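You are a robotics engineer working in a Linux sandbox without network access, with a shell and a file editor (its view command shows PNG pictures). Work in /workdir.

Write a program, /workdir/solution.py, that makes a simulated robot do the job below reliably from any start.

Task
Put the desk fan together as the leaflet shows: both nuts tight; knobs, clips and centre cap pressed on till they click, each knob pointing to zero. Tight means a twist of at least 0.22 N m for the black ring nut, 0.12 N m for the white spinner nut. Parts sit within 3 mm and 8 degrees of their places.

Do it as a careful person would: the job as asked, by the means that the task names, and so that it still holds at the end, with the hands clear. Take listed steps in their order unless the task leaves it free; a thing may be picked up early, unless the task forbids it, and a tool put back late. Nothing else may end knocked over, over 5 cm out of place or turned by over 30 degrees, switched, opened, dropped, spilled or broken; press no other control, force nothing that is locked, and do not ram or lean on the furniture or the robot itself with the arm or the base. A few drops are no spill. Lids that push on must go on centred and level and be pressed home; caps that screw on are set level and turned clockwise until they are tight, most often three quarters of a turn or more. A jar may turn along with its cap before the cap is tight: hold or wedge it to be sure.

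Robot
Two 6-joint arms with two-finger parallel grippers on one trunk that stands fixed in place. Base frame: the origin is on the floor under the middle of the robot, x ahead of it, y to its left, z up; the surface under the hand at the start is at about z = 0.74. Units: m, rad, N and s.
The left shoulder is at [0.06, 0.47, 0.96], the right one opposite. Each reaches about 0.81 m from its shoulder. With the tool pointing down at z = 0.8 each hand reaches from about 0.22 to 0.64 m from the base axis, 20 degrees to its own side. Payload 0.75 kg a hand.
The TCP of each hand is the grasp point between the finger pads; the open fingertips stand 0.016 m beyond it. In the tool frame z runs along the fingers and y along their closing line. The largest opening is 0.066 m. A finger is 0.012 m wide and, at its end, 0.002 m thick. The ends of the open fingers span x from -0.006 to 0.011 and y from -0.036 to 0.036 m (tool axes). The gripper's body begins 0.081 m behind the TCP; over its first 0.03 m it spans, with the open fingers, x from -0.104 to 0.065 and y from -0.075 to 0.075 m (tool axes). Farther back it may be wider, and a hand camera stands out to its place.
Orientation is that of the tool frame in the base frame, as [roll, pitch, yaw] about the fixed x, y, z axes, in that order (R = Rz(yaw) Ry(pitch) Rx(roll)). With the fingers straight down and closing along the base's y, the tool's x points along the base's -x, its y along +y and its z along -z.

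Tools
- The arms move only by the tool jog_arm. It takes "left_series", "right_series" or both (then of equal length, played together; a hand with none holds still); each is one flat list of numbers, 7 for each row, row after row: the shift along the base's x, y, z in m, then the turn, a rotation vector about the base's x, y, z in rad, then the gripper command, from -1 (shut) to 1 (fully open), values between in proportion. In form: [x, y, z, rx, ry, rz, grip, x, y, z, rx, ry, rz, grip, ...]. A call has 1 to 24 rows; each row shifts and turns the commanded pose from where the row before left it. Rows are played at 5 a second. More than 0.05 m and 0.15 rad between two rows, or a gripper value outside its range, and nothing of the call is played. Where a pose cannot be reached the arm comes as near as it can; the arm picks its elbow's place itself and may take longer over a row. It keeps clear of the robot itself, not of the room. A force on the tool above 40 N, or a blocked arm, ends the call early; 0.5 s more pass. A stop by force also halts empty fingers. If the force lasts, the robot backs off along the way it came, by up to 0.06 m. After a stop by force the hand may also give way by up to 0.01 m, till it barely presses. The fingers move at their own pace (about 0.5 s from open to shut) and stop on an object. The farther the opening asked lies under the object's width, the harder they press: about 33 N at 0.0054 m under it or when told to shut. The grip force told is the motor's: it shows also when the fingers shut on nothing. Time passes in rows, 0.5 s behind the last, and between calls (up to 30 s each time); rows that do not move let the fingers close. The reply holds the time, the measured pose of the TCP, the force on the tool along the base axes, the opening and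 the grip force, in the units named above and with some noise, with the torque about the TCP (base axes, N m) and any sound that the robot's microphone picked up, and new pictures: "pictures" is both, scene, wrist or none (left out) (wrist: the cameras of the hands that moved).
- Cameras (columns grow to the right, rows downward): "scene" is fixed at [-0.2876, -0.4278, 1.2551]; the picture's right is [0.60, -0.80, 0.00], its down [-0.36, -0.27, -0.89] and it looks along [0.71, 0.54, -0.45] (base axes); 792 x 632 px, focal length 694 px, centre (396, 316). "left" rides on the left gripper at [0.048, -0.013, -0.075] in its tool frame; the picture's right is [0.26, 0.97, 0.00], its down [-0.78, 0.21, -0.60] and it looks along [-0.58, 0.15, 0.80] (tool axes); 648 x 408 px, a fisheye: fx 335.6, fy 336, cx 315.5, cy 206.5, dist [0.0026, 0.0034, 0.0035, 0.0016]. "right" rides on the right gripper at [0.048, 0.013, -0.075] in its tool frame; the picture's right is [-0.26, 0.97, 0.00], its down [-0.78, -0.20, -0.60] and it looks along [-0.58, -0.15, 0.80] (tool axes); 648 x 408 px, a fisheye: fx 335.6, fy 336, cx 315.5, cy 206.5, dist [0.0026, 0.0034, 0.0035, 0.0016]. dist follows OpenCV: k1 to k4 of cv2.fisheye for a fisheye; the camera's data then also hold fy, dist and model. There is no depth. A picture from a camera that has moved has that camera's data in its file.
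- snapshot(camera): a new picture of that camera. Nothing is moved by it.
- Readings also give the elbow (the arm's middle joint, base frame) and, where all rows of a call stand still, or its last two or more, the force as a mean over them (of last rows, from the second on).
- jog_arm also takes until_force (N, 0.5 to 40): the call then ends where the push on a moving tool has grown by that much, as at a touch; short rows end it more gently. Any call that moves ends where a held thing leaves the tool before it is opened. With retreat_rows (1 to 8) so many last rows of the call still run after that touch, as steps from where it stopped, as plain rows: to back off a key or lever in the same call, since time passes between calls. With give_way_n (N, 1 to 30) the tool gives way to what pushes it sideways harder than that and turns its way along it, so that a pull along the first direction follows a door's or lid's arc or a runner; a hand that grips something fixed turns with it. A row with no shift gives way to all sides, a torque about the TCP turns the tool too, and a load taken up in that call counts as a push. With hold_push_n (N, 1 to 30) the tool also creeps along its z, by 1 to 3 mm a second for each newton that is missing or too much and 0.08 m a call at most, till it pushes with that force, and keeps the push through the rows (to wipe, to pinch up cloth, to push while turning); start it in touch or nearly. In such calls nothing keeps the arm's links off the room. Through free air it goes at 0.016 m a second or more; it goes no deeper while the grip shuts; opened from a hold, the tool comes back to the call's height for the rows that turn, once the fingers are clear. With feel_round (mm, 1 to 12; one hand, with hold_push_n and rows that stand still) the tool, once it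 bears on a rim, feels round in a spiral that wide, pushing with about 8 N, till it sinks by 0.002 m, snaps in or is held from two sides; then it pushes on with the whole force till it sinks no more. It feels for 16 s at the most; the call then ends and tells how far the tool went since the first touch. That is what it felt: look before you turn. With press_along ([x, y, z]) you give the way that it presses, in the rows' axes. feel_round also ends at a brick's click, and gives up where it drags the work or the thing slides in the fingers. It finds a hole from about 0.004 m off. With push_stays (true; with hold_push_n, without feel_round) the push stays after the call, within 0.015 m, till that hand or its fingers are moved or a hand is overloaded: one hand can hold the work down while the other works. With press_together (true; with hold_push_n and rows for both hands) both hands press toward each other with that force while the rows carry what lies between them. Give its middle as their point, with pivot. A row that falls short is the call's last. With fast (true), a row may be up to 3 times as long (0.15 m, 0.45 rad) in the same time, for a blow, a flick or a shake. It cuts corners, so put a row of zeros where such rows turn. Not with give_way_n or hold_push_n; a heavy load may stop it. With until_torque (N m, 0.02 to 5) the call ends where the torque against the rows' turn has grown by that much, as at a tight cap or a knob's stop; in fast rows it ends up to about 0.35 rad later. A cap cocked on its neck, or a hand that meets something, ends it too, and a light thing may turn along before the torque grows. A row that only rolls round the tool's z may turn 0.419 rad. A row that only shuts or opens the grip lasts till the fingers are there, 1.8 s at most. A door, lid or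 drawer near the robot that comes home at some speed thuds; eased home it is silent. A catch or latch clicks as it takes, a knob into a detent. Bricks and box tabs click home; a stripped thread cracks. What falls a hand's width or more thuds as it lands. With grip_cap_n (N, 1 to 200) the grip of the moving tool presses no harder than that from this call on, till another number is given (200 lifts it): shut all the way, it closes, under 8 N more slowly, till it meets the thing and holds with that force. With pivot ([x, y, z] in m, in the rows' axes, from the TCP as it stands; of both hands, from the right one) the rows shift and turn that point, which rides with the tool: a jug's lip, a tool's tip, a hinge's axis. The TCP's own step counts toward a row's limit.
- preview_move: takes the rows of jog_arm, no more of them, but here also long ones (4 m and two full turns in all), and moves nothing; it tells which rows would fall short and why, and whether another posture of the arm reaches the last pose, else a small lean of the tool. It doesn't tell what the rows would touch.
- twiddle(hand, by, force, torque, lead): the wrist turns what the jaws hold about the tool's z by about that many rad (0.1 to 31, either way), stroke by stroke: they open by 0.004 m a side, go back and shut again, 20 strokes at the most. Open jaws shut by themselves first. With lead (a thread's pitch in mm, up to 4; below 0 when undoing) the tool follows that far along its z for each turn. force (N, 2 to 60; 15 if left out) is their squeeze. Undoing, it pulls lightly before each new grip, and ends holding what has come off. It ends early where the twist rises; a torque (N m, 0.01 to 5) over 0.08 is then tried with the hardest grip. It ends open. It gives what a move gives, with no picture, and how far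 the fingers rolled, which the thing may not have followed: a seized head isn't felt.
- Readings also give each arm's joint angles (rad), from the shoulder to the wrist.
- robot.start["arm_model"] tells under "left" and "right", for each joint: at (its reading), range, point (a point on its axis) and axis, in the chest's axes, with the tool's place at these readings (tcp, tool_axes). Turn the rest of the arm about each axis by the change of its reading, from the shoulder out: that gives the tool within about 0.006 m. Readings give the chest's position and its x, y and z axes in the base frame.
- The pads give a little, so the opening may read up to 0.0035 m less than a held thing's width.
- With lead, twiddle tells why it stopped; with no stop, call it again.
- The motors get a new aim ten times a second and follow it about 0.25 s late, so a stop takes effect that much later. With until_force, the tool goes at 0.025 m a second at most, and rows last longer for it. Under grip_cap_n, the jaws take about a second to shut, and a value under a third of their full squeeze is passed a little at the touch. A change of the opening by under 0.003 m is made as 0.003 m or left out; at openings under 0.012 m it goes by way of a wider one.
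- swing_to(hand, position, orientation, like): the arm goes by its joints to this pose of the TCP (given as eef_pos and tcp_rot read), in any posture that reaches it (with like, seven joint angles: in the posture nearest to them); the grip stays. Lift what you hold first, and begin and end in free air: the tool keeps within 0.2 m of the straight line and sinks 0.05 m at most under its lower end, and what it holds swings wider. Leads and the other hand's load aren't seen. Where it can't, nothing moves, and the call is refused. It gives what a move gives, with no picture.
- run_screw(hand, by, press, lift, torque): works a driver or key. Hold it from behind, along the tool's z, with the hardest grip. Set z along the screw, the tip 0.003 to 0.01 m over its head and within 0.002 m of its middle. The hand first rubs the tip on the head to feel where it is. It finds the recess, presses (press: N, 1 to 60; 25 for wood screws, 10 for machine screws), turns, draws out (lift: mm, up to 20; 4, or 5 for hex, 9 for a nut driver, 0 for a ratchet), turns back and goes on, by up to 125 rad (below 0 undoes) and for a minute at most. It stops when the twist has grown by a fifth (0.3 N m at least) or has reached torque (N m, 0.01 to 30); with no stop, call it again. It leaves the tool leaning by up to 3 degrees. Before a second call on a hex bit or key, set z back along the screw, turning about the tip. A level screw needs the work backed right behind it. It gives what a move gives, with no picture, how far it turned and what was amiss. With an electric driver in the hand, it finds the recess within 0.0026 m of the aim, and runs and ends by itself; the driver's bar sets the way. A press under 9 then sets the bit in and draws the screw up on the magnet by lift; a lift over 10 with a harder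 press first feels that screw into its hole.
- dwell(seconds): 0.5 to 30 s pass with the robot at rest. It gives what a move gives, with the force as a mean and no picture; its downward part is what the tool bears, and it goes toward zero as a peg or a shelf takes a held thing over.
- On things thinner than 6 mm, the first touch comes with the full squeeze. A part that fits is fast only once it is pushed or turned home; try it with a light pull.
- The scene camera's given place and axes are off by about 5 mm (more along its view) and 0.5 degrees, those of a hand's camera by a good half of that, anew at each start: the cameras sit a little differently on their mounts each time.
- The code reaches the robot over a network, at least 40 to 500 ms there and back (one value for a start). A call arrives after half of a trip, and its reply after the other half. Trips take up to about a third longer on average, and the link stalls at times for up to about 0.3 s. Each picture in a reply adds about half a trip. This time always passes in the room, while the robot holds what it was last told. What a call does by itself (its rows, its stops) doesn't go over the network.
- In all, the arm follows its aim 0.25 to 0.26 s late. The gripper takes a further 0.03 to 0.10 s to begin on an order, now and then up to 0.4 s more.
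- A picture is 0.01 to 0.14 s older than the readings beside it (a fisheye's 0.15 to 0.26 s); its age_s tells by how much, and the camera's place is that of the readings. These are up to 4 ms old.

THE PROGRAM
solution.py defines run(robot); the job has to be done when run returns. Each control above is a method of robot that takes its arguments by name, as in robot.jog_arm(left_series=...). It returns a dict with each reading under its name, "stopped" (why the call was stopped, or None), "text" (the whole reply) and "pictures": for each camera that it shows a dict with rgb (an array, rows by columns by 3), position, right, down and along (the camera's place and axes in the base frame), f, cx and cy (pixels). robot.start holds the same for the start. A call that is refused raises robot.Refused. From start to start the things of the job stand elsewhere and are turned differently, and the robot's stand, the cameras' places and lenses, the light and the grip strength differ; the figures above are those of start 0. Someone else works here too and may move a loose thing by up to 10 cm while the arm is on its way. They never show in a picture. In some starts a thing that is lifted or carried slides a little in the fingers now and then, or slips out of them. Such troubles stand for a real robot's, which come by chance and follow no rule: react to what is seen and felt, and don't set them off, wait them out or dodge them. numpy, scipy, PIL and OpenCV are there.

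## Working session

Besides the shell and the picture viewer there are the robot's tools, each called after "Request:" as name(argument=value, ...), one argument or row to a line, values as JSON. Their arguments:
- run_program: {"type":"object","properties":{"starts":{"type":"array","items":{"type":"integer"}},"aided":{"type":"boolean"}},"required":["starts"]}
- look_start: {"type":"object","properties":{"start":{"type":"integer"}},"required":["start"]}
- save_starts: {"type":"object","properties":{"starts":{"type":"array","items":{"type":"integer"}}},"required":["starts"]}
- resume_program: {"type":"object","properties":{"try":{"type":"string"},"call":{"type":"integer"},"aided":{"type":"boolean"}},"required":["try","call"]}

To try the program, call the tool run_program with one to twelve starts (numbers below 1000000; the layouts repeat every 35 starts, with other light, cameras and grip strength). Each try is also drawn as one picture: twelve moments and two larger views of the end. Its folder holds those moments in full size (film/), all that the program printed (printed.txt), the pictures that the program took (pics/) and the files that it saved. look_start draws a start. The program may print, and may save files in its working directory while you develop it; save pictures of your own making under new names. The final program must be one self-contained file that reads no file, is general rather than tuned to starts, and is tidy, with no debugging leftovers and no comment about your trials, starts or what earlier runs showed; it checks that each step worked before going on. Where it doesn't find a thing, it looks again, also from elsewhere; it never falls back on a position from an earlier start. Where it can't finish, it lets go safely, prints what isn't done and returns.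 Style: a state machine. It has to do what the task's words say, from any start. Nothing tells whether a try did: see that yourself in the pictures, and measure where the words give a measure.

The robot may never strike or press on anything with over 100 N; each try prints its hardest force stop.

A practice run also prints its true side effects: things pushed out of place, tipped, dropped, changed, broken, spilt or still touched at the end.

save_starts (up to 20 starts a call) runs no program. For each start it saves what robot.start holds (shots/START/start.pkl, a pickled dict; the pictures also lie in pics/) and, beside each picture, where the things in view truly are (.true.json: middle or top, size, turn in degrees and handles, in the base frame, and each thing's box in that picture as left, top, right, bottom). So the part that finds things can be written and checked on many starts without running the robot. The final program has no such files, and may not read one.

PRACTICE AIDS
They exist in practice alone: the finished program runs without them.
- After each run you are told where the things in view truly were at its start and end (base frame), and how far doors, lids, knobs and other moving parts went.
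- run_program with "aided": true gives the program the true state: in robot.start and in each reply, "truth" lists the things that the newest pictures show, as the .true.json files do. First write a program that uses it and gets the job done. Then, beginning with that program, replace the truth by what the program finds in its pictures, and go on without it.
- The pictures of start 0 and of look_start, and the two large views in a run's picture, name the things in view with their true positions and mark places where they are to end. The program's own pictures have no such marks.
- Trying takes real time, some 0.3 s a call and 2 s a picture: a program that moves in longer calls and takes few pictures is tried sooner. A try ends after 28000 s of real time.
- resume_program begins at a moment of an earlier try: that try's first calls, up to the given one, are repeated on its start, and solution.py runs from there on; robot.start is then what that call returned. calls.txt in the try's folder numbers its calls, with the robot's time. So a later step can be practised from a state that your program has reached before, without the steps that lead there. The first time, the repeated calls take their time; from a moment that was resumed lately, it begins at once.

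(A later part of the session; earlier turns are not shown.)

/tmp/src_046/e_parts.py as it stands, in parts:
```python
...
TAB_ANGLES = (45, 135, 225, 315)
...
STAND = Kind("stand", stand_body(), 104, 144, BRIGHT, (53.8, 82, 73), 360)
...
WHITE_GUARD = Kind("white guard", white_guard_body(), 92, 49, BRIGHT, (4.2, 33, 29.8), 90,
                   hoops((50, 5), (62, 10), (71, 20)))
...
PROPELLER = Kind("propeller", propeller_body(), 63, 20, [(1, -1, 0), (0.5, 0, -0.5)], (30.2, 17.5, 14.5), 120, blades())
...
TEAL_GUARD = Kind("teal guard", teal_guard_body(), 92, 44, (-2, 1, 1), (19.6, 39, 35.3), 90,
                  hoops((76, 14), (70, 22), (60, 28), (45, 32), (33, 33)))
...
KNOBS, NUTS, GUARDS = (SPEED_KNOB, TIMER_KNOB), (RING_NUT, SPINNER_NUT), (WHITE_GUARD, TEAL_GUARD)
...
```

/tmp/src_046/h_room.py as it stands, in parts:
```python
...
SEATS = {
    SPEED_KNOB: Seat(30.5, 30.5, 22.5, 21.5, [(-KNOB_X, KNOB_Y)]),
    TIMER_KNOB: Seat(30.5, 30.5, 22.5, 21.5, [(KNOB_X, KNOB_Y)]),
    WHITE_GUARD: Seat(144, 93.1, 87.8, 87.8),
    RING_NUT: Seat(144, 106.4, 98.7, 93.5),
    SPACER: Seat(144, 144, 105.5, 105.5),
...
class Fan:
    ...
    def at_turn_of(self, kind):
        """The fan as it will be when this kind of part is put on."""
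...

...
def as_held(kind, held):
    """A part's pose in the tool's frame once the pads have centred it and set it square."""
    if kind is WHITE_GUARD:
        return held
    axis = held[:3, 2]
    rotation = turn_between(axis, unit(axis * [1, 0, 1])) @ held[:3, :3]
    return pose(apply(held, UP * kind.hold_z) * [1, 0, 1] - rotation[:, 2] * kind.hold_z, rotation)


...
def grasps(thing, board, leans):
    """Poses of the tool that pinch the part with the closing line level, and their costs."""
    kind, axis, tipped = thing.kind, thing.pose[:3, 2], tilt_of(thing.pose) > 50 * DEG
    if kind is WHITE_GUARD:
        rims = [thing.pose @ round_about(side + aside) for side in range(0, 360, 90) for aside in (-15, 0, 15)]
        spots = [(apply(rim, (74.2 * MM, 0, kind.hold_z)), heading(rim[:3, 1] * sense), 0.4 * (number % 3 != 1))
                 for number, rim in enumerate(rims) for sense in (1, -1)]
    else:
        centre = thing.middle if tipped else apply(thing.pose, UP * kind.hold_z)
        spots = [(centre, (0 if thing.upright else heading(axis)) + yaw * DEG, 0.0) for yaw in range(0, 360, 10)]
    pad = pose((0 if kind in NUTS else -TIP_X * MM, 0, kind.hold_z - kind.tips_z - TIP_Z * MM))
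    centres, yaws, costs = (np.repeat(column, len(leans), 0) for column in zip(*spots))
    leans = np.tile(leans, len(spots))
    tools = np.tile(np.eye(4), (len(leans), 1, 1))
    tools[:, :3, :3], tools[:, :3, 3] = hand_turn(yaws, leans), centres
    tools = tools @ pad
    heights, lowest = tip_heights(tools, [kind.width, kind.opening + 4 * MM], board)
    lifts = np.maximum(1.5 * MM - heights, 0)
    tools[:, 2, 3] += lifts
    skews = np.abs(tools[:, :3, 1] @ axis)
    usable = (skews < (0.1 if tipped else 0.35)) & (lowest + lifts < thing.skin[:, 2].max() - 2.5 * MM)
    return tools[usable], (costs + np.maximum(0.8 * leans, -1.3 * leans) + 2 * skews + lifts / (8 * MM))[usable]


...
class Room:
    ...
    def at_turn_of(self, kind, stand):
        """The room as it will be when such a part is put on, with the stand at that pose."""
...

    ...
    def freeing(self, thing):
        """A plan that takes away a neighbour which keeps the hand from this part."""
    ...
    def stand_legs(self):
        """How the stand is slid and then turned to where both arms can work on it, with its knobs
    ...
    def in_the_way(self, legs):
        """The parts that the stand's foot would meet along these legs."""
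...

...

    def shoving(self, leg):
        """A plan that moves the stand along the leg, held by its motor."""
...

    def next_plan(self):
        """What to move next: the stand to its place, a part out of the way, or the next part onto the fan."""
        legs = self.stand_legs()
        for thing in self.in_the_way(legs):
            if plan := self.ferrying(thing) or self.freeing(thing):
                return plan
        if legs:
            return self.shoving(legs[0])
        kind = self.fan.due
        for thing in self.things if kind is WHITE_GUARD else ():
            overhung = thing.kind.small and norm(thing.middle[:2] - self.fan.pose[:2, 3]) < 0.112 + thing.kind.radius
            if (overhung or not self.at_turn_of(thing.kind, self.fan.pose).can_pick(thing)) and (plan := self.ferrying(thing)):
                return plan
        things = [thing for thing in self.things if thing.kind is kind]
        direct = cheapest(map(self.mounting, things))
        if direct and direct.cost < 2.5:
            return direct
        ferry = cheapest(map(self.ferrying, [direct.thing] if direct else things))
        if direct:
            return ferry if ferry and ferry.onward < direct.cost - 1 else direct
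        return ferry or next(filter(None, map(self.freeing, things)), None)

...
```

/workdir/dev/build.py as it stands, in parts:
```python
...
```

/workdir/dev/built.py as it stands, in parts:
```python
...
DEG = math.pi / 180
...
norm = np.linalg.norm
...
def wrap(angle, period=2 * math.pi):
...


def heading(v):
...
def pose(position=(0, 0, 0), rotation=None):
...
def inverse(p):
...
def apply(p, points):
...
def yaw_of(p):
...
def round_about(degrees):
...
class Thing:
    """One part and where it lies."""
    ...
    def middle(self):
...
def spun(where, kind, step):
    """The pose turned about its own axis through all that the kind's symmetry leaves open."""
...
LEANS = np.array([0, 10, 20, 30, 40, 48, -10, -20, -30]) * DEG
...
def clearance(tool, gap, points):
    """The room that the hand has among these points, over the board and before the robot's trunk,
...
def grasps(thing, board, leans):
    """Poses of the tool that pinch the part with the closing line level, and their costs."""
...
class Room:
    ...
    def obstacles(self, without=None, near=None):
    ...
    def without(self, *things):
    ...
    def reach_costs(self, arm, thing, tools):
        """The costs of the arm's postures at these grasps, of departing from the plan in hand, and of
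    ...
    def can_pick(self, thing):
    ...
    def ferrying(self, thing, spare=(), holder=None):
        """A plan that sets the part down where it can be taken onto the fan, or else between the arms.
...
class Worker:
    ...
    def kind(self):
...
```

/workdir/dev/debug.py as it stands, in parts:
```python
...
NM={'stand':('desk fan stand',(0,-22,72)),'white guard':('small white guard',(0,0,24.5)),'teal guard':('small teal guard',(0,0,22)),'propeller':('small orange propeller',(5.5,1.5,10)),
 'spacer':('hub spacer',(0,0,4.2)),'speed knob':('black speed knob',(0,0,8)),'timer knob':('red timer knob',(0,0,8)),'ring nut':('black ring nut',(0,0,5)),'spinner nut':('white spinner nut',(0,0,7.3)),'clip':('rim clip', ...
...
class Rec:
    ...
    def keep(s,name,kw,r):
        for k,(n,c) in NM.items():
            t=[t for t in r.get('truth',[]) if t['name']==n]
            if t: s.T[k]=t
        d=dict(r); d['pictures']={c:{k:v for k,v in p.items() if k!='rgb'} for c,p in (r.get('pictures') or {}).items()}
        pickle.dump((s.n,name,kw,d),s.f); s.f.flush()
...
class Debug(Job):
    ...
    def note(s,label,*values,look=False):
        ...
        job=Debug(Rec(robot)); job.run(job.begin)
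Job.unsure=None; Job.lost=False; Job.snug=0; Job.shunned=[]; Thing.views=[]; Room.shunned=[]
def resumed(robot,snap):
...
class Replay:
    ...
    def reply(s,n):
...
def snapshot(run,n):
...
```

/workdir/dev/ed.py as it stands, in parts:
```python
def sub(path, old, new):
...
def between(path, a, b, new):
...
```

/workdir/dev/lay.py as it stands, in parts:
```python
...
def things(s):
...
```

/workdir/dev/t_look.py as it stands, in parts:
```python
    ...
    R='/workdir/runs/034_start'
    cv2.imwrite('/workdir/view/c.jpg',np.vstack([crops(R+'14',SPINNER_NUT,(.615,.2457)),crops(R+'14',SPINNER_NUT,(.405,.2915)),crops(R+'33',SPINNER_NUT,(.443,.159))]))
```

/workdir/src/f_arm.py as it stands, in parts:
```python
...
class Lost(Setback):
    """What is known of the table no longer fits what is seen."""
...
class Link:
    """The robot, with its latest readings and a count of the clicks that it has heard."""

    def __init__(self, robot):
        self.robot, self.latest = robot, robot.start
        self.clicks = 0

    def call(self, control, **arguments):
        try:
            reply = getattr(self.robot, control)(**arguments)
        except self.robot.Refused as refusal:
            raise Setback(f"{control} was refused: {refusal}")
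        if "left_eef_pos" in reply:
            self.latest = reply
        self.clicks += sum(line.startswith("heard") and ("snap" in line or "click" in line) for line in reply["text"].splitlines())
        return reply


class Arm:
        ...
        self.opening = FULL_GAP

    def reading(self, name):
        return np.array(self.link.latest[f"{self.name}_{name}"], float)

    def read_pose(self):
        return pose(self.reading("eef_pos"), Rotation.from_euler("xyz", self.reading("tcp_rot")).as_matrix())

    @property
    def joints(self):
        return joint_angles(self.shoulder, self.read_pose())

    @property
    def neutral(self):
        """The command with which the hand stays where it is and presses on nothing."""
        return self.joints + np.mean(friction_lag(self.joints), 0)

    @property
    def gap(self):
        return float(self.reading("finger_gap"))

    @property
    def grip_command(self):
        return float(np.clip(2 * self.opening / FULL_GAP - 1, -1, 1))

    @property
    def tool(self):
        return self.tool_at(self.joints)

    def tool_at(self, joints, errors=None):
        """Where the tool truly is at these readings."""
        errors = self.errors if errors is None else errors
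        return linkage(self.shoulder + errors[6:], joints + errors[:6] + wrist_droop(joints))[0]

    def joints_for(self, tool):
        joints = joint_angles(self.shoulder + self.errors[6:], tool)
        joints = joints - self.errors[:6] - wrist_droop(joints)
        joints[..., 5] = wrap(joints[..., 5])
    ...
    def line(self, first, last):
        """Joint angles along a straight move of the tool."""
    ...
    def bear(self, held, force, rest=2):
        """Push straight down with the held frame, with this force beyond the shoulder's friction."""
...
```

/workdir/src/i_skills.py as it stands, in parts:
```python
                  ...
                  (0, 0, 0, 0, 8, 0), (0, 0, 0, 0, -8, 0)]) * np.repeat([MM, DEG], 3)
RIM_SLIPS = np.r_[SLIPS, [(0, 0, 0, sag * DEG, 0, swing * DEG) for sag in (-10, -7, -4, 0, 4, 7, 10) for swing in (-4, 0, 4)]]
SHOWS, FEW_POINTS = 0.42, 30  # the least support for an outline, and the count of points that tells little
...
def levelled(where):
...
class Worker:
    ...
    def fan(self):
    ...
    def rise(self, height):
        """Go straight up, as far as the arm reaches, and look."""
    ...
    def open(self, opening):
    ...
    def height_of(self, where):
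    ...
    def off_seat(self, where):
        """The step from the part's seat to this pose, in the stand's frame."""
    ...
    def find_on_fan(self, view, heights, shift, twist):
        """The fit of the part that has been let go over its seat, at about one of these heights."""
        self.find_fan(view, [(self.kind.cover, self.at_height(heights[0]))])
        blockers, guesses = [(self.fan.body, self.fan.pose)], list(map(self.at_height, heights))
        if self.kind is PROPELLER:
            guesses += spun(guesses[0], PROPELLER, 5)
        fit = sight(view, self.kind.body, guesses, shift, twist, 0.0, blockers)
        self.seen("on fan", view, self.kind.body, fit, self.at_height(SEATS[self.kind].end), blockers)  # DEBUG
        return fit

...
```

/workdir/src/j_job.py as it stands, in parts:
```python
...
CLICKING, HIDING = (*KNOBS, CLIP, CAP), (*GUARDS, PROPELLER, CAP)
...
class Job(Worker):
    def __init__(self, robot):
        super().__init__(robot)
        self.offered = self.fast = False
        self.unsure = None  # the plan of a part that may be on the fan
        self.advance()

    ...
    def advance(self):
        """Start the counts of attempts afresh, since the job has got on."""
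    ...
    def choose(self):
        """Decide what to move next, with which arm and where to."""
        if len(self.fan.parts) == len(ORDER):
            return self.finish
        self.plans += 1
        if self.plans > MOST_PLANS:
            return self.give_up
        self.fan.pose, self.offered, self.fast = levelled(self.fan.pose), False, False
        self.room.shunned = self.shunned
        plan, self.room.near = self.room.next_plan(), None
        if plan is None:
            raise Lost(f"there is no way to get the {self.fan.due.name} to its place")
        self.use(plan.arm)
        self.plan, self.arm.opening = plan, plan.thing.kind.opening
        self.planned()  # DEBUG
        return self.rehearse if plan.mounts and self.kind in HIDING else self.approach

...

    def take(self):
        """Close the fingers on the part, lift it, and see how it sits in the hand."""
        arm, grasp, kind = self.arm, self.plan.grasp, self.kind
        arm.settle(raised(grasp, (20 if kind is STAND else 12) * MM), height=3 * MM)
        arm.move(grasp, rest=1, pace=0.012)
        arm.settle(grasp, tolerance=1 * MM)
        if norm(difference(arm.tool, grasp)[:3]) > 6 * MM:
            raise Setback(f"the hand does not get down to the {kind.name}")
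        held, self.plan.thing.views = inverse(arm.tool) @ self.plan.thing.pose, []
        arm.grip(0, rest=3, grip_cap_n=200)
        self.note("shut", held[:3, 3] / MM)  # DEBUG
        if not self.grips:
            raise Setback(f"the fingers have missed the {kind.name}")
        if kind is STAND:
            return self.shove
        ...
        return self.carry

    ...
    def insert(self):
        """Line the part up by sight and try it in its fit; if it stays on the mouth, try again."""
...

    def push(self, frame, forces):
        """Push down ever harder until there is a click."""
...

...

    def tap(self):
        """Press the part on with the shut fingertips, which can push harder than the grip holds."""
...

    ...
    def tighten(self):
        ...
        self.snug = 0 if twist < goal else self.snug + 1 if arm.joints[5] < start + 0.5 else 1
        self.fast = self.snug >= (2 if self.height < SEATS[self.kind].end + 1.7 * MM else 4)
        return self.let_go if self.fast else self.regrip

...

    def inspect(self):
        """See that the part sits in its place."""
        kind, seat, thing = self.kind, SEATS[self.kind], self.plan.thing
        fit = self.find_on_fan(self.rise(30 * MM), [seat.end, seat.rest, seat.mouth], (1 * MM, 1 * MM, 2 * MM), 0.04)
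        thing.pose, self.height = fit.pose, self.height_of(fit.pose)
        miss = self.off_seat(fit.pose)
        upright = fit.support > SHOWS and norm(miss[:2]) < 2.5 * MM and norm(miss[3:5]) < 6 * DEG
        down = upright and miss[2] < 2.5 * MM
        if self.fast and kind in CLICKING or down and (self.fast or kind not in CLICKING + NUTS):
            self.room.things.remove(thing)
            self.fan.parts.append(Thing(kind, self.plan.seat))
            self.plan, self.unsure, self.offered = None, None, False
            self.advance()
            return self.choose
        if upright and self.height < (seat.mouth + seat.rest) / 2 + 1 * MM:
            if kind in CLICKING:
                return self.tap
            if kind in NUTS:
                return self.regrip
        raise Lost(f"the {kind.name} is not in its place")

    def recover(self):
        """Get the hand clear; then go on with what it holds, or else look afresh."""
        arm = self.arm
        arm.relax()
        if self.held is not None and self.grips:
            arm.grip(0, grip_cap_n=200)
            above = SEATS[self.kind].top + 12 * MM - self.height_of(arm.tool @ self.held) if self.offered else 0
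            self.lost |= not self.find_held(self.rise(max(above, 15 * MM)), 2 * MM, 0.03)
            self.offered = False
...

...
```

```bash
cd /workdir; grep -n "PLAN\|things\|loose\|Setback" runs/047_start130/log.txt | sed -n 1,42p | grep -v "TRUE \[\(5[0-9][0-9]\|4[0-9][0-9]\|3[0-9][0-9]\)" | cut -c1-230; cat > /tmp/t.py <<'EOF'
import sys; sys.path.insert(0,'/workdir/dev')
from debug import *
job,state,r=snapshot('/workdir/runs/047_start130',277); room=job.room
th=min(room.things,key=lambda t:norm(t.middle[:2]-(.268,-.071)))
print(state,th.pose, th.middle)
t=time.time(); print(room.can_pick(th), room.without(*[o for o in room.things if o is not th]).can_pick(th), time.time()-t)
tools,c=grasps(th,room.board,LEANS); around=room.obstacles(th,th.middle)
for T,cc in zip(tools,c): print(round(heading(T[:3,1])/DEG),round(math.asin(-T[2,0])/DEG),round(cc,2),[round(float(room.reach_costs(a,th,T[None])[0]),1) for a in job.arms],round(clearance(T,th.kind.opening,around)*1e3,1),round(clearance(T,th.kind.opening,th.skin)*1e3,1))
t=time.time(); p=room.ferrying(th); print(p,time.time()-t)
EOF
python /tmp/t.py
```

```text
4:   stand [553.5   8.4] 165 things whi(556,221) tea(559,-216) pro(367,263) rin(601,442)/16 cen(274,-129)/18 spe(530,429) tim(434,-210) spi(350,355) spa(625,371) cli(396,-14) cli(284,-256) cli(354,-105) cli(266,-71)/90 13
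6:   PLAN clip right at [396.4 -14.5] lean 10 cost 0.1 FERRY [ 424. -128.]
14:[43]   loose sup 0.95/62 d [-0.8 -0.4  0.7 -0.6  0.8  2.2] at [ 425.9 -126.6  748.4] yaw -0 tilt 0 TRUE [ 428. -124.  754.] yaw -86.0 tilt 0
16:   PLAN stand left at [553.5   8.4] lean 40 cost 0.8 SHOVE [355.  15.] 165
25:   PLAN stand left at [347.7   9.3] lean -0 cost 0.0 SHOVE [347.7   9.3] -95
35:   stand [351.1   8.3] -98 things whi(557,222) tea(561,-216) pro(367,264) rin(601,442)/16 cen(274,-129)/18 spe(530,429) tim(432,-213) spi(349,354) spa(625,371) cli(424,-127) cli(353,-106) cli(283,-256) cli(263,-71)/46 13
37:   PLAN speed knob left at [530.  429.7] lean 20 cost 0.5 MOUNT [-32. -66.]
65:   PLAN timer knob right at [ 432.9 -213.4] lean 20 cost 0.8 MOUNT [ 32. -66.]
67:[145]   loose sup 0.92/106 d [ 1.2  5.7 -0.5  0.2 -0.4 -1.3] at [ 434.1 -207.7  747.1] yaw -71 tilt 0 TRUE [ 437. -207.  756.] yaw -69.0 tilt 0
68:[146]   loose sup 0.86/106 d [-1.4 -0.9 -0.2 -1.   0.7  0.7] at [ 432.6 -208.6  746.9] yaw -70 tilt 1 TRUE [ 437. -207.  756.] yaw -69.0 tilt 0
101:   PLAN clip right at [ 353.5 -106.3] lean -0 cost 0.0 FERRY [ 352. -128.]
103:[182]   loose sup 0.97/62 d [-0.2  1.9 -0.6 -0.1 -0.   0. ] at [ 353.3 -104.4  747.4] yaw -0 tilt 0 TRUE [ 356. -102.  754.] yaw -30.0 tilt 0
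104:[183]   loose sup 0.01/62 d [ 0.1 -1.7  0.4  0.1  0.   0. ] at [ 353.4 -106.   747.8] yaw 0 tilt 0 TRUE [ 428. -124.  754.] yaw -86.0 tilt 0
105:Setback in step 'approach': the clip is not where it was
109:   stand [350.6   8.5] -98 things whi(557,222) tea(561,-216) pro(366,266) rin(598,445)/16 cen(273,-129)/18 spi(346,357) spa(625,374) cli(424,-128) cli(426,-92) cli(282,-256) cli(263,-70)/46 13
111:   PLAN clip right at [263.9 -70.7] lean 20 cost 1.4 FERRY [ 354.3 -129.3]
113:[219]   loose sup 0.85/62 d [  -8.1    4.4    1.2  -58.8    7.6 -147.5] at [260.  -68.4 745.2] yaw -3 tilt 89 TRUE [268. -71. 746.] yaw -89.0 tilt 90
115:   PLAN white guard left at [557.3 223. ] lean -0 cost 0.4 MOUNT [0. 0.]
124:Setback in step 'take': the white guard does not show between the fingers
131:   stand [350.9   8.4] -98 things whi(558,231) tea(562,-216) pro(369,263) rin(601,445)/15 cen(274,-129)/12 spi(349,354) spa(626,372) cli(426,-128) cli(428,-92) cli(285,-256) cli(264,-71)/47 13
133:   PLAN clip right at [264.4 -71. ] lean 20 cost 1.3 FERRY [ 354.7 -128. ]
135:[277]   loose sup 0.87/62 d [  3.4   4.2   1.3  -5.5 -43.9  23.1] at [271.8 -69.  745.4] yaw 178 tilt 91 TRUE [268. -71. 746.] yaw -89.0 tilt 90
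137:   PLAN white guard left at [558.1 231.2] lean -0 cost 0.5 MOUNT [0. 0.]
146:Setback in step 'take': the white guard does not show between the fingers
153:   stand [351.    8.7] -98 things whi(554,202) tea(562,-215) pro(368,264) rin(601,444)/15 cen(273,-129)/19 spi(346,351) spa(625,372) cli(425,-128) cli(427,-92) cli(284,-256) cli(263,-70)/46 13
155:   PLAN clip right at [264.  -70.4] lean 20 cost 1.4 FERRY [ 354.3 -129.3]
choose [[ 0.  -0.  -1.   0.3]
 [ 0.1 -1.   0.  -0.1]
 [-1.  -0.1 -0.   0.7]
 [ 0.   0.   0.   1. ]] [ 0.3 -0.1  0.7]
False False 0.022635459899902344
-92 0 0.02 [1.0, 0.5] -2.3 3.5
-92 10 0.26 [1.4, 0.5] -12.5 7.1
-92 20 0.48 [inf, 0.5] -22.2 7.0
-92 30 0.67 [inf, 0.6] -27.2 6.9
-92 40 0.85 [inf, 0.7] -27.2 6.8
-92 48 0.97 [inf, 1.0] -27.2 5.5
-92 -10 0.35 [0.8, 0.5] -15.6 -15.6
-92 -20 0.65 [0.7, 0.5] -37.1 -37.1
-92 -30 0.94 [0.7, 0.5] -60.3 -60.3
88 0 0.02 [1.0, 0.4] -10.2 5.8
88 10 0.26 [0.8, 0.4] -8.0 -8.0
88 20 0.48 [0.7, 0.5] -22.1 -22.1
88 30 0.67 [0.7, 0.6] -32.3 -32.3
88 40 0.85 [0.8, 0.7] -39.3 -39.3
88 48 0.97 [1.0, 0.8] -51.4 -51.4
88 -10 0.35 [1.4, 0.4] -17.7 7.1
88 -20 0.65 [inf, 0.4] -26.2 7.0
88 -30 0.94 [inf, 0.5] -27.2 6.9
None 0.011099576950073242
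```

```bash
cd /workdir; cat > /tmp/e3.py <<'EOF'
import sys; sys.path.insert(0,'/workdir/dev')
from ed import *
# clicks
sub('src/f_arm.py','''"""The robot, with its latest readings and a count of the clicks that it has heard."""''','''"""The robot, with its latest readings and a count of the parts that it has heard snap on and not pop off."""''')
sub('src/f_arm.py','''        self.clicks += sum(line.startswith("heard") and ("snap" in line or "click" in line) for line in reply["text"].splitlines())
''','''        self.clicks += sum(line.count("snap") - line.count("pop") for line in reply["text"].splitlines() if line.startswith("heard"))
''')
# grasps
between('src/h_room.py','''    if kind is WHITE_GUARD:
        rims =''','''    pad = pose(''','''    centre = thing.middle if tipped else apply(thing.pose, UP * kind.hold_z)
    if kind is WHITE_GUARD:  # its rim has sixteen flats
        rims = [(thing.pose @ round_about(yaw), 0.4 * (22 < yaw % 90 < 68)) for yaw in np.arange(0.5, 16) * 22.5]
        spots = [(apply(rim, (73.5 * MM, 0, kind.hold_z)), heading(rim[:3, 1] * sense), cost) for rim, cost in rims for sense in (1, -1)]
    elif kind is TEAL_GUARD:  # its tabs are in view while they lie along the tool's axes
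        spots = [(centre, yaw_of(thing.pose) + (TAB_ANGLES[0] + yaw) * DEG, 1 - math.cos(4 * yaw * DEG)) for yaw in range(0, 360, 10)]
    else:
        spots = [(centre, (0 if thing.upright else heading(axis)) + yaw * DEG, 0.0) for yaw in range(0, 360, 10)]
''')
sub('src/i_skills.py','for sag in (-10, -7, -4, 0, 4, 7, 10) for swing in (-4, 0, 4)]]','for sag in (-10, -7, -4, 0, 4, 7, 10) for swing in (-11, -5, 0, 5, 11)]]')
sub('src/i_skills.py','''            guesses += spun(guesses[0], PROPELLER, 5)
''','''            guesses += spun(guesses[0], PROPELLER, 5)
        if self.kind is TEAL_GUARD:
            guesses += [guesses[0] @ round_about(yaw) for yaw in (-9, -6, -3, 3, 6, 9)]
''')
between('src/h_room.py','''    def next_plan(self):''','''        things = [thing for thing in self.things if thing.kind is kind]''','''    def shut_in(self, thing, stand):
        """Whether the fan, with its stand at that pose, would overhang the part or keep the hand from it."""
        later = thing.kind.small and thing.kind not in KNOBS
        near = norm(thing.middle[:2] - stand[:2, 3]) < (0.112 if thing.upright else 0.15) + thing.kind.radius
        return later and near or not self.at_turn_of(thing.kind, stand).can_pick(thing)

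    def next_plan(self):
        """What to move next: a part out of the way, the stand to its place, or the next part onto the fan."""
        legs, kind = self.stand_legs(), self.fan.due
        for thing in self.in_the_way(legs):
            if plan := self.ferrying(thing) or self.freeing(thing):
                return plan
        for thing in self.things if legs or kind is WHITE_GUARD else ():
            if thing.kind is not STAND and self.shut_in(thing, legs[-1][-1] if legs else self.fan.pose) and (plan := self.ferrying(thing)):
                return plan
        if legs:
            return self.shoving(legs[0])
''')
sub('src/h_room.py','if thing.kind is not STAND and self.shut_in','if self.shut_in')
# job
sub('src/j_job.py','        self.offered = self.fast = False\n','        self.offered, self.snug = False, 0\n')
sub('src/j_job.py','self.fan.pose, self.offered, self.fast = levelled(self.fan.pose), False, False','self.fan.pose, self.offered = levelled(self.fan.pose), False')
sub('src/j_job.py','''    def take(self):
        """Close the fingers on the part, lift it, and see how it sits in the hand."""
        arm, grasp, kind = self.arm, self.plan.grasp, self.kind
''','''    def take(self, grasp=None):
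        """Close the fingers on the part, lift it, and see how it sits in the hand."""
        arm, grasp, kind = self.arm, self.plan.grasp if grasp is None else grasp, self.kind
''')
between('src/j_job.py','    def push(self','    def tap(','''    @property
    def fast(self):
        """Whether the part has clicked on, or has shown often enough that it is tight."""
        if self.kind in CLICKING:
            return self.link.clicks > self.clicks
        return self.snug >= (2 if self.height < SEATS[self.kind].end + 1.7 * MM else 4)

    def push(self, frame, forces):
        """Push down ever harder until there is a click."""
        for force in forces:
            if not self.fast:
                self.arm.bear(frame, force)
                self.note("bear", force)  # DEBUG

    def press(self):
        """Press the held part on, and let go under a light push, since a pull would take it off again."""
        self.push(self.held, (4, 8, 12, 16, 20))
        self.arm.bear(self.held, 3, rest=0)
        self.open(self.kind.release)
        return self.inspect

''')
sub('src/j_job.py','''        self.fast = self.snug >= (2 if self.height < SEATS[self.kind].end + 1.7 * MM else 4)
''','')
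between('src/j_job.py','    def inspect(self):','    def recover(','''    def inspect(self):
        """See that the part sits in its place."""
        kind, seat, thing = self.kind, SEATS[self.kind], self.plan.thing
        heights = [seat.end, seat.rest] + [seat.mouth] * (kind not in CLICKING)
        fit = self.find_on_fan(self.rise(30 * MM), heights, (1 * MM, 1 * MM, 2 * MM), 0.04)
        thing.pose, self.height = fit.pose, self.height_of(fit.pose)
        miss = self.off_seat(fit.pose)
        straight = fit.support > SHOWS and norm(miss[:2]) < 2.5 * MM and norm(miss[3:5]) < 6 * DEG
        home = straight and miss[2] < 2.5 * MM and (kind is not TEAL_GUARD or abs(miss[5]) < 4 * DEG)
        if self.fast and kind in CLICKING or home and (self.fast or kind not in CLICKING + NUTS):
            self.room.things.remove(thing)
            self.fan.parts.append(Thing(kind, self.plan.seat))
            self.plan, self.unsure, self.offered = None, None, False
            self.advance()
            return self.choose
        if straight and kind in CLICKING + NUTS and self.height < (seat.mouth + seat.rest) / 2 + 1 * MM:
            return self.tap if kind in CLICKING else self.regrip
        if fit.support > 0.55 and (kind not in NUTS or self.height > seat.rest + 2 * MM) and self.setbacks % 2 == 0:
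            return self.retake
        raise Lost(f"the {kind.name} is not in its place")

    def retake(self):
        """Take up a part that lies askew on the fan, with the grasp that it was brought with."""
        plan = self.plan
        self.setbacks += 1
        self.open(self.kind.opening)
        return self.take(plan.thing.pose @ inverse(plan.goal) @ plan.end)

''')
EOF
python /tmp/e3.py; grep -n "straight" src/*.py | head; grep -n "fast" src/j_job.py
```

```text
src/b_shapes.py:124:    """A straight edge from one point to another, in millimetres, that hides nothing."""
src/f_arm.py:50:    """The joint angles for the tool's poses; the elbow comes out straight beyond the reach."""
src/f_arm.py:84:def straight(first, last, count):
src/f_arm.py:220:        """Joint angles along a straight move of the tool."""
src/f_arm.py:223:        return list(self.joints_for(straight(first, last, count)))
src/f_arm.py:259:        """Push straight down with the held frame, with this force beyond the shoulder's friction."""
src/h_room.py:310:        """A plan that takes the part straight onto the fan, to this seat or to any that is free.
src/h_room.py:430:            ways.append([straight(a, b, math.ceil(step / 0.022)) for a, b, step in zip(stops, stops[1:], steps) if step > 8 * MM])
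src/i_skills.py:64:        """Go straight up, as far as the arm reaches, and look."""
src/j_job.py:344:        straight = fit.support > SHOWS and norm(miss[:2]) < 2.5 * MM and norm(miss[3:5]) < 6 * DEG
229:    def fast(self):
238:            if not self.fast:
260:        if not self.fast:
330:        return self.let_go if self.fast else self.regrip
346:        if self.fast and kind in CLICKING or home and (self.fast or kind not in CLICKING + NUTS):
```

```bash
cd /workdir; python - <<'EOF'
import sys; sys.path.insert(0,'/workdir/dev')
from ed import *
sub('src/j_job.py','straight = fit.support','upright = fit.support')
sub('src/j_job.py','home = straight and','home = upright and')
sub('src/j_job.py','if straight and kind in','if upright and kind in')
sub('dev/debug.py','Job.unsure=None;','Job.clicks=0; Job.height=0; Job.unsure=None;')
EOF
cat > dev/check.py <<'EOF'
"""truth check of aided runs"""
import sys; sys.path.insert(0,'/workdir/dev')
from debug import *
Z={'speed knob':777,'timer knob':777,'white guard':860,'ring nut':846,'spacer':857,'propeller':872,'spinner nut':890,'teal guard':894,'clip':883,'centre cap':912}
for run in sorted(glob.glob('/workdir/runs/%s_*'%sys.argv[1])):
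    R=Replay(run,0,10**9).R; T={}; snaps=0; other=[]
    for n in sorted(R):
        d=R[n][3]
        for l in d.get('text','').split('\n'):
            if l.startswith('heard'):
                snaps+=l.count('snap')-l.count('pop')
                if l!='heard: snap': other.append((n,l[7:]))
        for k,(nm,c) in NM.items():
            t=[t for t in d.get('truth',[]) if t['name']==nm]
            if t and len(t)>=(4 if k=='clip' else 1): T[k]=t
    bad=[]
    if 'stand' in T:
        S=T['stand'][0]
        for k,z in Z.items():
            for t in T.get(k,[]):
                if round(t['centre'][2]*1e3)!=z or t['tilt']>2: bad.append((k,t['centre'],t['tilt']))
                if 'knob' in k or 'guard' in k:
                    y=wrap((t['yaw']-S['yaw'])*DEG,(360 if 'knob' in k else 90)*DEG)/DEG
                    if abs(y)>3.5: bad.append((k,'yaw',round(y)))
    print(run[-3:],'snaps',snaps,other,bad or 'OK')
EOF
python dev/check.py 046; python dev/check.py 047; python dev/build.py dev; cd dev; timeout 500 python t_plan.py 2>&1 | tail -12 | cut -c1-200
```

```text
108 snaps 7 [] OK
109 snaps 7 [] OK
110 snaps 7 [] OK
111 snaps 2 [] [('spinner nut', [0.334, 0.015, 0.853], 91), ('teal guard', [0.562, -0.27, 0.77], 0), ('clip', [0.494, -0.133, 0.754], 0), ('clip', [0.374, 0.136, 0.754], 0), ('clip', [0.596, -0.084, 0.754], 0), ('clip', [0.338, -0.243, 0.754], 0), ('centre cap', [0.408, -0.303, 0.755], 0)]
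112 snaps 7 [] OK
113 snaps 7 [] OK
114 snaps 7 [] OK
115 snaps 2 [] [('ring nut', [0.352, -0.005, 0.847], 0), ('spacer', [0.437, 0.27, 0.752], 0), ('propeller', [0.314, 0.199, 0.758], 0), ('spinner nut', [0.421, -0.203, 0.755], 0), ('teal guard', [0.54, -0.293, 0.77], 0), ('teal guard', 'yaw', -13), ('clip', [0.422, 0.209, 0.754], 0), ('clip', [0.318, -0.289, 0.754], 0), ('clip', [0.348, -0.26, 0.754], 0), ('clip', [0.42, -0.117, 0.754], 0), ('centre cap', [0.328, -0.154, 0.755], 0)]
120 snaps 7 [] [('teal guard', 'yaw', 7)]
121 snaps 7 [] [('speed knob', 'yaw', -4)]
122 snaps 7 [] OK
124 snaps 6 [(692, 'pop')] [('spacer', [0.356, 0.001, 0.857], 180), ('clip', [0.416, 0.058, 0.884], 0)]
127 snaps 7 [] OK
130 snaps 2 [] [('white guard', [0.542, 0.171, 0.772], 0), ('white guard', 'yaw', -24), ('ring nut', [0.594, 0.449, 0.751], 15), ('spacer', [0.62, 0.379, 0.752], 0), ('propeller', [0.363, 0.261, 0.758], 0), ('spinner nut', [0.344, 0.357, 0.755], 0), ('teal guard', [0.567, -0.207, 0.77], 0), ('teal guard', 'yaw', 5), ('clip', [0.43, -0.089, 0.754], 0), ('clip', [0.289, -0.254, 0.754], 0), ('clip', [0.268, -0.071, 0.746], 90), ('clip', [0.428, -0.124, 0.754], 0), ('centre cap', [0.277, -0.128, 0.753], 22)]
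135 snaps 6 [(799, 'pop')] [('clip', [0.42, 0.061, 0.884], 0)]
137 snaps 7 [] OK
Traceback (most recent call last):
  File "/workdir/dev/t_plan.py", line 20, in <module>
    for s in (range(int(sys.argv[1]),35,2) if len(sys.argv)<3 else map(int,sys.argv[2:])):
                        ~~~~~~~~^^^
IndexError: list index out of range
```

```bash
cd /workdir; grep -n "PLAN spacer" -A4 runs/047_start124/log.txt | cut -c1-170;  grep -n "PLAN spacer" -A4 runs/047_start137/log.txt | cut -c1-170; grep -n "PLAN spacer" -A4 runs/047_start122/log.txt | cut -c1-170
```

```text
229:   PLAN spacer left at [565.4 372.8] lean -0 cost 0.4 MOUNT [0. 0.]
230-[391] == approach t=903 cpu=116
231-[393]   loose sup 0.89/145 d [-0.2 -2.2 -1.3 -0.3 -0.3  0. ] at [565.2 370.6 738.6] yaw 0 tilt 0 TRUE [566. 368. 744.] yaw -68.0 tilt 180
232-[394]   loose sup 0.81/143 d [-0.3  0.4  0.2 -0.1 -0.4  0. ] at [564.9 371.  738.9] yaw 0 tilt 1 TRUE [566. 368. 744.] yaw -68.0 tilt 180
233-[394] == take t=913 cpu=117
213:   PLAN spacer left at [399.1 461.7] lean 30 cost 0.7 FERRY [496.  350.3]
214-[354] == approach t=921 cpu=146
215-[356]   loose sup 0.71/145 d [ 2.2  1.3 -1.3  0.5  0.  -0.5] at [401.2 458.8 746.5] yaw 88 tilt 89 TRUE [400. 462. 747.] yaw -3.0 tilt 90
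216-[357]   loose sup 0.80/145 d [-0.1 -1.4 -1.4 -0.8  0.1 -1.9] at [401.1 457.4 745.1] yaw 86 tilt 90 TRUE [400. 462. 747.] yaw -3.0 tilt 90
217-[357] == take t=931 cpu=147
--
223:   PLAN spacer left at [496.9 348.9] lean -0 cost 0.4 MOUNT [0. 0.]
224-[369] == approach t=952 cpu=148
225-[370]   loose sup 0.86/144 d [  0.4   1.6   0.1   1.1   0.8 -90. ] at [497.4 350.5 747.7] yaw 0 tilt 1 TRUE [497. 349. 752.] yaw 68.0 tilt 0
226-[371]   loose sup 0.85/143 d [  0.5  -0.4   0.5   1.    0.6 -90. ] at [497.9 350.1 748.2] yaw 0 tilt 1 TRUE [497. 349. 752.] yaw 68.0 tilt 0
227-[371] == take t=962 cpu=148
199:   PLAN spacer left at [618.6 101.7] lean 30 cost 1.4 MOUNT [0. 0.]
200-[358] == approach t=1026 cpu=105
201-[360]   loose sup 0.91/145 d [ 1.6 -0.6 -0.9 -0.1 -0.7 -0. ] at [620.1 101.1 746.9] yaw -0 tilt 1 TRUE [620. 101. 752.] yaw 65.0 tilt 0
202-[361]   loose sup 0.86/144 d [-1.3  0.8  1.   0.3 -0.1  0. ] at [618.8 101.9 747.9] yaw 0 tilt 1 TRUE [620. 101. 752.] yaw 65.0 tilt 0
203-[361] == take t=1038 cpu=106
```

```bash
cd /workdir; cat > /tmp/t.py <<'EOF'
import sys; sys.path.insert(0,'/workdir/dev')
from debug import *
ims=[]
for run,n in (('124',394),('124',399),('122',361),('137',357),('137',356),('137',371)):
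    r=Replay('/workdir/runs/047_start'+run,0,10**9)
    while n not in r.pic: n+=1
    d=r.reply(n); p=d['pictures']['left']; t=[t for t in d['truth'] if 'spacer' in t['name']][0]
    o=cv2.imread(f'{r.run}/ov/{n:04d}.jpg').astype(int); m=(o[...,2]>200)&(o[...,1]<60)&(o[...,0]<60); y,x=np.median(np.argwhere(m),0)/2
    c=cv2.getRectSubPix(np.ascontiguousarray(p['rgb'][:,:,::-1]),(80,80),(x,y)); ims.append(cv2.resize(c,None,fx=4,fy=4,interpolation=cv2.INTER_CUBIC))
cv2.imwrite('/workdir/view/c.jpg',np.vstack([np.hstack(ims[:3]),np.hstack(ims[3:])]))
EOF
python /tmp/t.py
```

```text
(no output)
```

View /workdir/view/c.jpg

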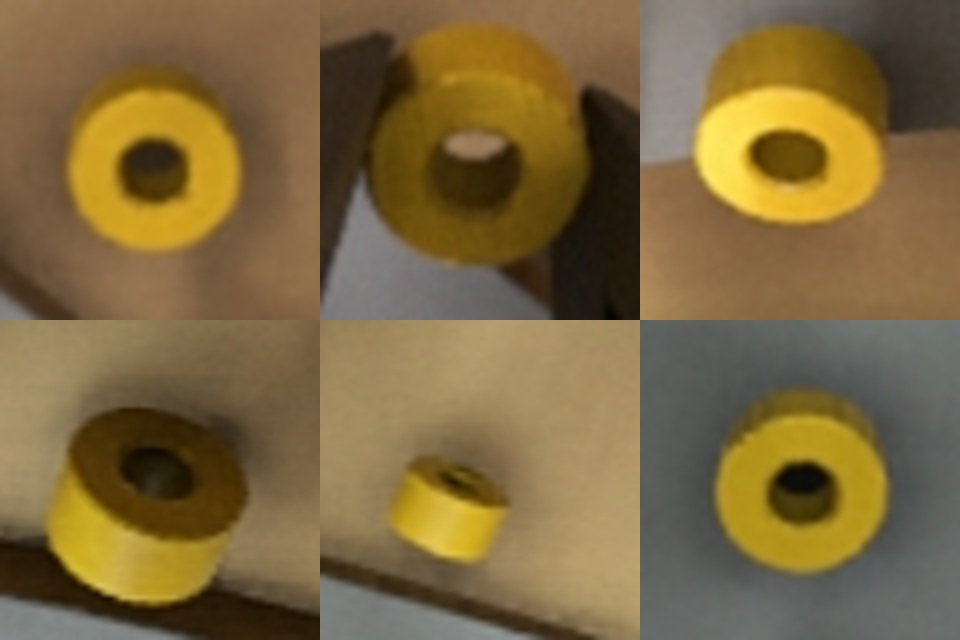

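```bash
cd /workdir/dev; cat t_plan.py | head -40; (timeout 560 python t_plan.py 0 > /tmp/p0.txt 2>&1 &  timeout 560 python t_plan.py 1 > /tmp/p1.txt 2>&1; wait); cat /tmp/p0.txt /tmp/p1.txt | sort -n | cut -c1-200
```

```text
from t_cal import *
from h_room import *
from lay import things as truths
import os; os.chdir('/workdir')
KINDS={k.name:k for k in ORDER+(STAND,)}
def true_room(s):
    link=Link(Fake(pickle.load(open(f'shots/{s}/start.pkl','rb')))); arms=[Arm(link,h) for h in('left','right')]
    T=truths(s); b=[t for t in T if 'board' in t['name']][0]; board=Board.__new__(Board); board.pose=pose([*b['centre'][:2],BOARD_Z],rot_z((b['yaw']+90)*DEG)); things=[]
    for k,(n,c) in NM.items():
        for t in T:
            if t['name']==n:
                R=rot_z(board.outward(np.array(t['centre'])))@rot_y(t['tilt']*DEG)@rot_z(t['yaw']*DEG-board.outward(np.array(t['centre'])))
                things.append(Thing(KINDS[k],pose(np.array(t['centre'])-R@np.array(c)*MM,R)))
    stand=[t for t in things if t.kind is STAND][0]; things.remove(stand)
    return Room(arms,board,Fan(stand.pose),things)
def desc(p):
    if p is None: return 'NONE'
    T=p.grasp; return f"{p.thing.kind.name[:3]} {p.arm.name[0]}{math.asin(np.clip(T[2,0],-1,1))/-DEG:.0f}/{p.cost:.1f}"+('' if p.mounts else str((*(int(x) for x in p.goal[-1][:2,3]*1e3),round(yaw_of(p.goal[-1])/DEG))).replace(' ','') if p.thing.kind is STAND else '>'+str(tuple(int(x) for x in p.goal[:2,3]*1e3)).replace(' ',''))
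if __name__=='__main__':
  for s in (range(int(sys.argv[1]),35,2) if len(sys.argv)<3 else map(int,sys.argv[2:])):
    room=true_room(s); t0=time.time(); out=[]
    if len(room.things)<13: out.append(f'only {len(room.things)}')
    for i in range(26):
        if len(room.fan.parts)==13: break
        if not any(t.kind is room.fan.due for t in room.things): room.fan.parts.append(Thing(room.fan.due,room.fan.free_seats(room.fan.due)[0])); continue
        p=room.next_plan()
        if p is None: out.append('NONE '+room.fan.due.name); break
        if not p.mounts or p.cost>2.2: out.append(desc(p))
        if p.thing.kind is STAND: room.fan.pose=p.goal[-1]
        elif p.mounts: room.things.remove(p.thing); room.fan.parts.append(Thing(p.thing.kind,inverse(room.fan.pose)@p.goal))
        else:
            g=p.goal; t=tilt_of(g); R=turn_between(g[:3,2],UP if t<45*DEG else unit(g[:3,2]*[1,1,0]) if t<135*DEG else -UP)@g[:3,:3]
            p.thing.pose=lying(p.thing.kind,Thing(p.thing.kind,g).middle[:2],R,room.board.ground(g[:3,3]))
    else: out.append('LOOP')
    print(s,', '.join(out),round(time.time()-t0),flush=True)
0 spe r-0/0.1>(400,-223), tim r-0/0.0>(352,-175), cli l-0/0.0>(424,184), sta l20/0.3(355,0,94), sta r-0/0.1(355,0,-90), spi l-0/0.1>(496,400), cli r48/2.1>(520,16) 18
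1 spe l-0/0.0>(352,160), cli r-0/0.0>(304,-127), cli r-0/0.0>(328,-151), sta r20/0.3(355,0,61), sta r-0/0.1(355,0,-90), spi l40/1.7>(328,160), cli r48/2.5>(592,16) 11
2 spa l-0/0.0>(376,136), tim l-0/0.0>(448,112), cli l-0/0.0>(304,136), cli r-0/0.0>(376,-271), sta r-0/0.0(355,-150,-90), sta r-0/0.0(355,0,-90) 6
3 spi l-0/0.0>(352,136), cli r-0/0.0>(400,-151), sta r20/0.3(355,0,-89), tim r30/2.2>(568,-79), rin l-0/0.1>(496,304), spi l-10/0.4>(376,160), cli r40/1.9>(520,16) 14
4 cli r10/0.2>(304,-151), cli r10/0.2>(424,-151), cli r-0/0.0>(376,-151), cen l10/0.2>(328,184), sta l10/0.1(355,15,-18), sta l-0/0.0(355,15,-100), spe l-0/1.3>(472,112), cli r40/1.6>(544,16) 12
5 tim r30/0.7>(400,-199), spi l-0/0.0>(424,256), cli l-0/0.1>(376,256), cli r-0/0.0>(328,-151), cli r-0/0.0>(376,-151), sta l10/0.1(355,145,-90), sta l-0/0.0(355,0,-90), rin l-0/0.1>(496,496), tea r30
6 tim r-0/0.0>(400,-175), spi l-0/0.0>(424,184), cli l-0/0.0>(352,136), sta r20/0.3(355,0,-91), cli r40/2.0>(544,16) 9
7 spa r30/1.3>(544,-79), sta r10/0.1(355,-15,-77), spe l-0/0.2>(352,304), tim l-0/0.1>(448,88), cli r20/2.6 10
8 pro l-0/0.2>(328,304), cli r-0/0.0>(376,-151), cen r20/0.3>(544,-175), sta l-0/0.0(355,150,-90), sta l-0/0.0(355,0,-90), spe r-0/0.3>(424,-175), tim l30/0.8>(568,184), rin l-0/0.2>(496,424), cli r-1
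9 spe r20/0.5>(376,-151), spi l-0/0.0>(472,304), cli r10/0.2>(376,-247), sta r40/0.9(355,0,-108), sta r-0/0.0(355,0,-90), tim r-0/0.1>(376,-151), rin l-20/0.9>(568,256), cli r-10/2.5, cli r40/1.9>(520
10 tim l-0/0.1>(424,136), spi r-0/0.1>(328,-175), cli r10/0.1>(424,-199), cen r-0/0.0>(376,-151), sta r30/0.5(355,0,-105), sta r-0/0.0(355,0,-90), rin l-0/0.1>(520,304), cli r-10/2.6, cli r40/1.7>(544
11 tim l-0/0.0>(424,232), cli r-0/0.0>(376,-151), sta l30/0.5(355,86,-110), sta l-0/0.0(355,0,-110), sta r-0/0.0(355,0,-90), cli r-10/2.5, cli r40/1.3>(544,-7) 10
12 tim l-0/0.0>(304,232), cli r20/0.4>(424,-247), cli l10/0.2>(304,136), sta l20/0.3(355,0,23), sta r-0/0.0(355,0,-90), cli r40/1.8>(520,16) 10
13 spe l-0/0.0>(328,160), tim l-0/0.0>(400,160), sta l20/0.3(355,15,-90), rin l30/1.6>(520,160), spi l40/1.1>(473,258), cli r40/1.5>(544,16), cli r48/2.0>(568,40) 23
14 sta r-0/0.0(358,-15,-99), sta r-0/0.0(358,-15,-80), spa l-0/0.0>(328,280), spi l-0/0.0>(424,184), whi l-0/0.0>(496,304), spe l48/3.0>(544,136), cli r30/1.6>(544,-7) 9
15 cli r-0/0.1>(376,-151), sta l10/0.1(355,-15,-81), tim r-0/0.0>(400,-295), spi l-0/0.0>(328,160), cli r40/1.7>(520,-7) 13
16 sta l-0/0.0(355,0,-83), tim r20/1.2>(496,-55), rin l-10/0.9>(544,400), cli r40/1.9>(520,16), cen r-0/0.0>(328,-175) 13
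17 tim r-0/0.1>(376,-175), cli r-0/0.0>(400,-127), sta r30/0.5(355,0,-137), sta l-0/0.0(355,0,-90), spe l-0/0.2>(472,352), cli r40/1.6>(544,-7), cli r40/1.9>(520,16), cen r-0/0.1>(496,-343) 56
18 tim r-0/0.0>(400,-151), sta r30/0.5(355,14,34), sta l-0/0.1(355,14,-100), spe r-0/0.0>(304,-247), cli r30/2.0>(520,16), cli r40/1.8>(544,16) 36
19 only 12, pro l-0/0.2>(328,232), cli r-0/0.0>(376,-271), sta r20/0.3(355,0,5), sta l-0/0.0(355,0,-90), spe l-0/0.2>(328,136), rin l-10/0.6>(544,304), cli r40/2.0>(544,16) 21
20 spe r-0/0.0>(376,-199), cli r-0/0.1>(400,-151), cen r-0/0.0>(424,-223), spa l-0/0.1>(328,136), sta r40/0.8(361,0,-63), sta l-0/0.1(361,0,-90), cli r-10/2.7, cli r40/1.8>(544,16) 24
21 cli r-0/0.0>(328,-127), sta r30/0.5(512,14,-91), sta l30/0.5(355,15,-91), rin l-0/0.1>(472,280), cli r40/1.9>(520,16), cli r40/2.2>(520,16) 23
22 cli r-0/0.1>(376,-151), cli l-0/0.0>(304,160), cli l-0/0.0>(400,160), sta l30/0.5(355,0,115), sta l-0/0.1(355,0,-90), spe l-0/0.2>(448,400), tim r-0/0.0>(400,-223), rin l-0/0.1>(496,400) 7
23 spa l-0/0.0>(400,184), sta l30/0.5(355,15,-106), cli r-20/2.6, cli r48/2.0>(544,40), cli l30/1.0>(448,160) 32
24 cli r-0/0.0>(376,-151), cli r-0/0.0>(448,-103), sta l20/0.3(355,0,-90), spe r40/2.3>(496,64), spi l-0/0.1>(496,400), cli r40/1.9>(520,16) 15
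25 cli r10/0.1>(424,-127), cli r-0/0.0>(352,-127), cli r-0/0.0>(357,-196), cen r-0/0.0>(376,-295), sta l30/0.8(355,0,166), sta l-0/0.0(355,0,-90), rin l-0/0.0>(520,376), cli r-0/0.0>(334,-175), cli r4
26 spe r-0/0.0>(328,-151), sta l30/0.5(355,-15,-100), sta r-0/0.0(355,-15,-80), tim l-0/0.1>(472,256), rin l-0/0.0>(472,304), cli r40/1.9>(544,16) 9
27 spe r-0/0.0>(448,-271), rin l-0/0.0>(328,160), cli l30/0.9>(400,136), sta r-0/0.0(355,-150,-90), sta r-0/0.0(355,0,-90), cli r40/2.4>(520,16) 14
28 spe l-0/0.0>(376,160), cli l-0/0.0>(304,136), sta l10/0.1(355,0,-3), sta r-0/0.0(355,0,-90), rin l40/1.9>(496,184) 5
29 cli r-0/0.0>(328,-175), cli r-0/0.0>(424,-247), sta l30/0.5(355,0,-96), cli r40/1.3>(544,-7), cli r40/1.8>(520,16) 15
30 spe r20/0.4>(400,-175), cen r-0/0.0>(352,-151), sta l20/0.3(355,0,101), sta l-0/0.1(355,0,-90), rin l-10/0.6>(496,376), cli r-10/2.4, cli r40/1.6>(332,-202), cli r40/2.0>(520,9), cli l30/2.1>(520,1
31 spe r-0/0.1>(424,-199), tim r-0/0.0>(304,-175), spi l-0/0.0>(424,304), sta l30/0.5(355,0,-7), sta l-0/0.0(355,0,-90), cli r-10/2.3, cli r40/1.9>(520,16) 14
32 cli l-0/0.0>(424,184), sta l30/0.5(355,15,-99), spe r30/0.9>(352,-127), spa l30/0.7>(496,350) 5
33 spi l-0/0.1>(472,304), cli l-0/0.0>(400,304), cen r20/0.5>(448,-103), cli r40/1.6>(520,-175), sta l10/0.1(402,182,-90), sta l-0/0.0(402,35,-90), sta l-0/0.0(402,35,-105), cli r30/0.8>(304,-103), cl
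34 cli r30/0.6>(400,-175), cen r-0/0.0>(328,-223), cli r-0/0.0>(328,-151), cli r-0/0.0>(448,-223), sta l10/0.1(360,-14,-80), cli r48/2.0>(568,16) 14
```

```bash
cd /workdir; grep -c "NONE\|LOOP" /tmp/p0.txt /tmp/p1.txt; python dev/build.py dev; cat solution.py
```

```text
/tmp/p0.txt:0
/tmp/p1.txt:0
import sys; sys.path.insert(0,'/workdir/dev')
import debug
def run(robot): debug.run(robot,None)
```

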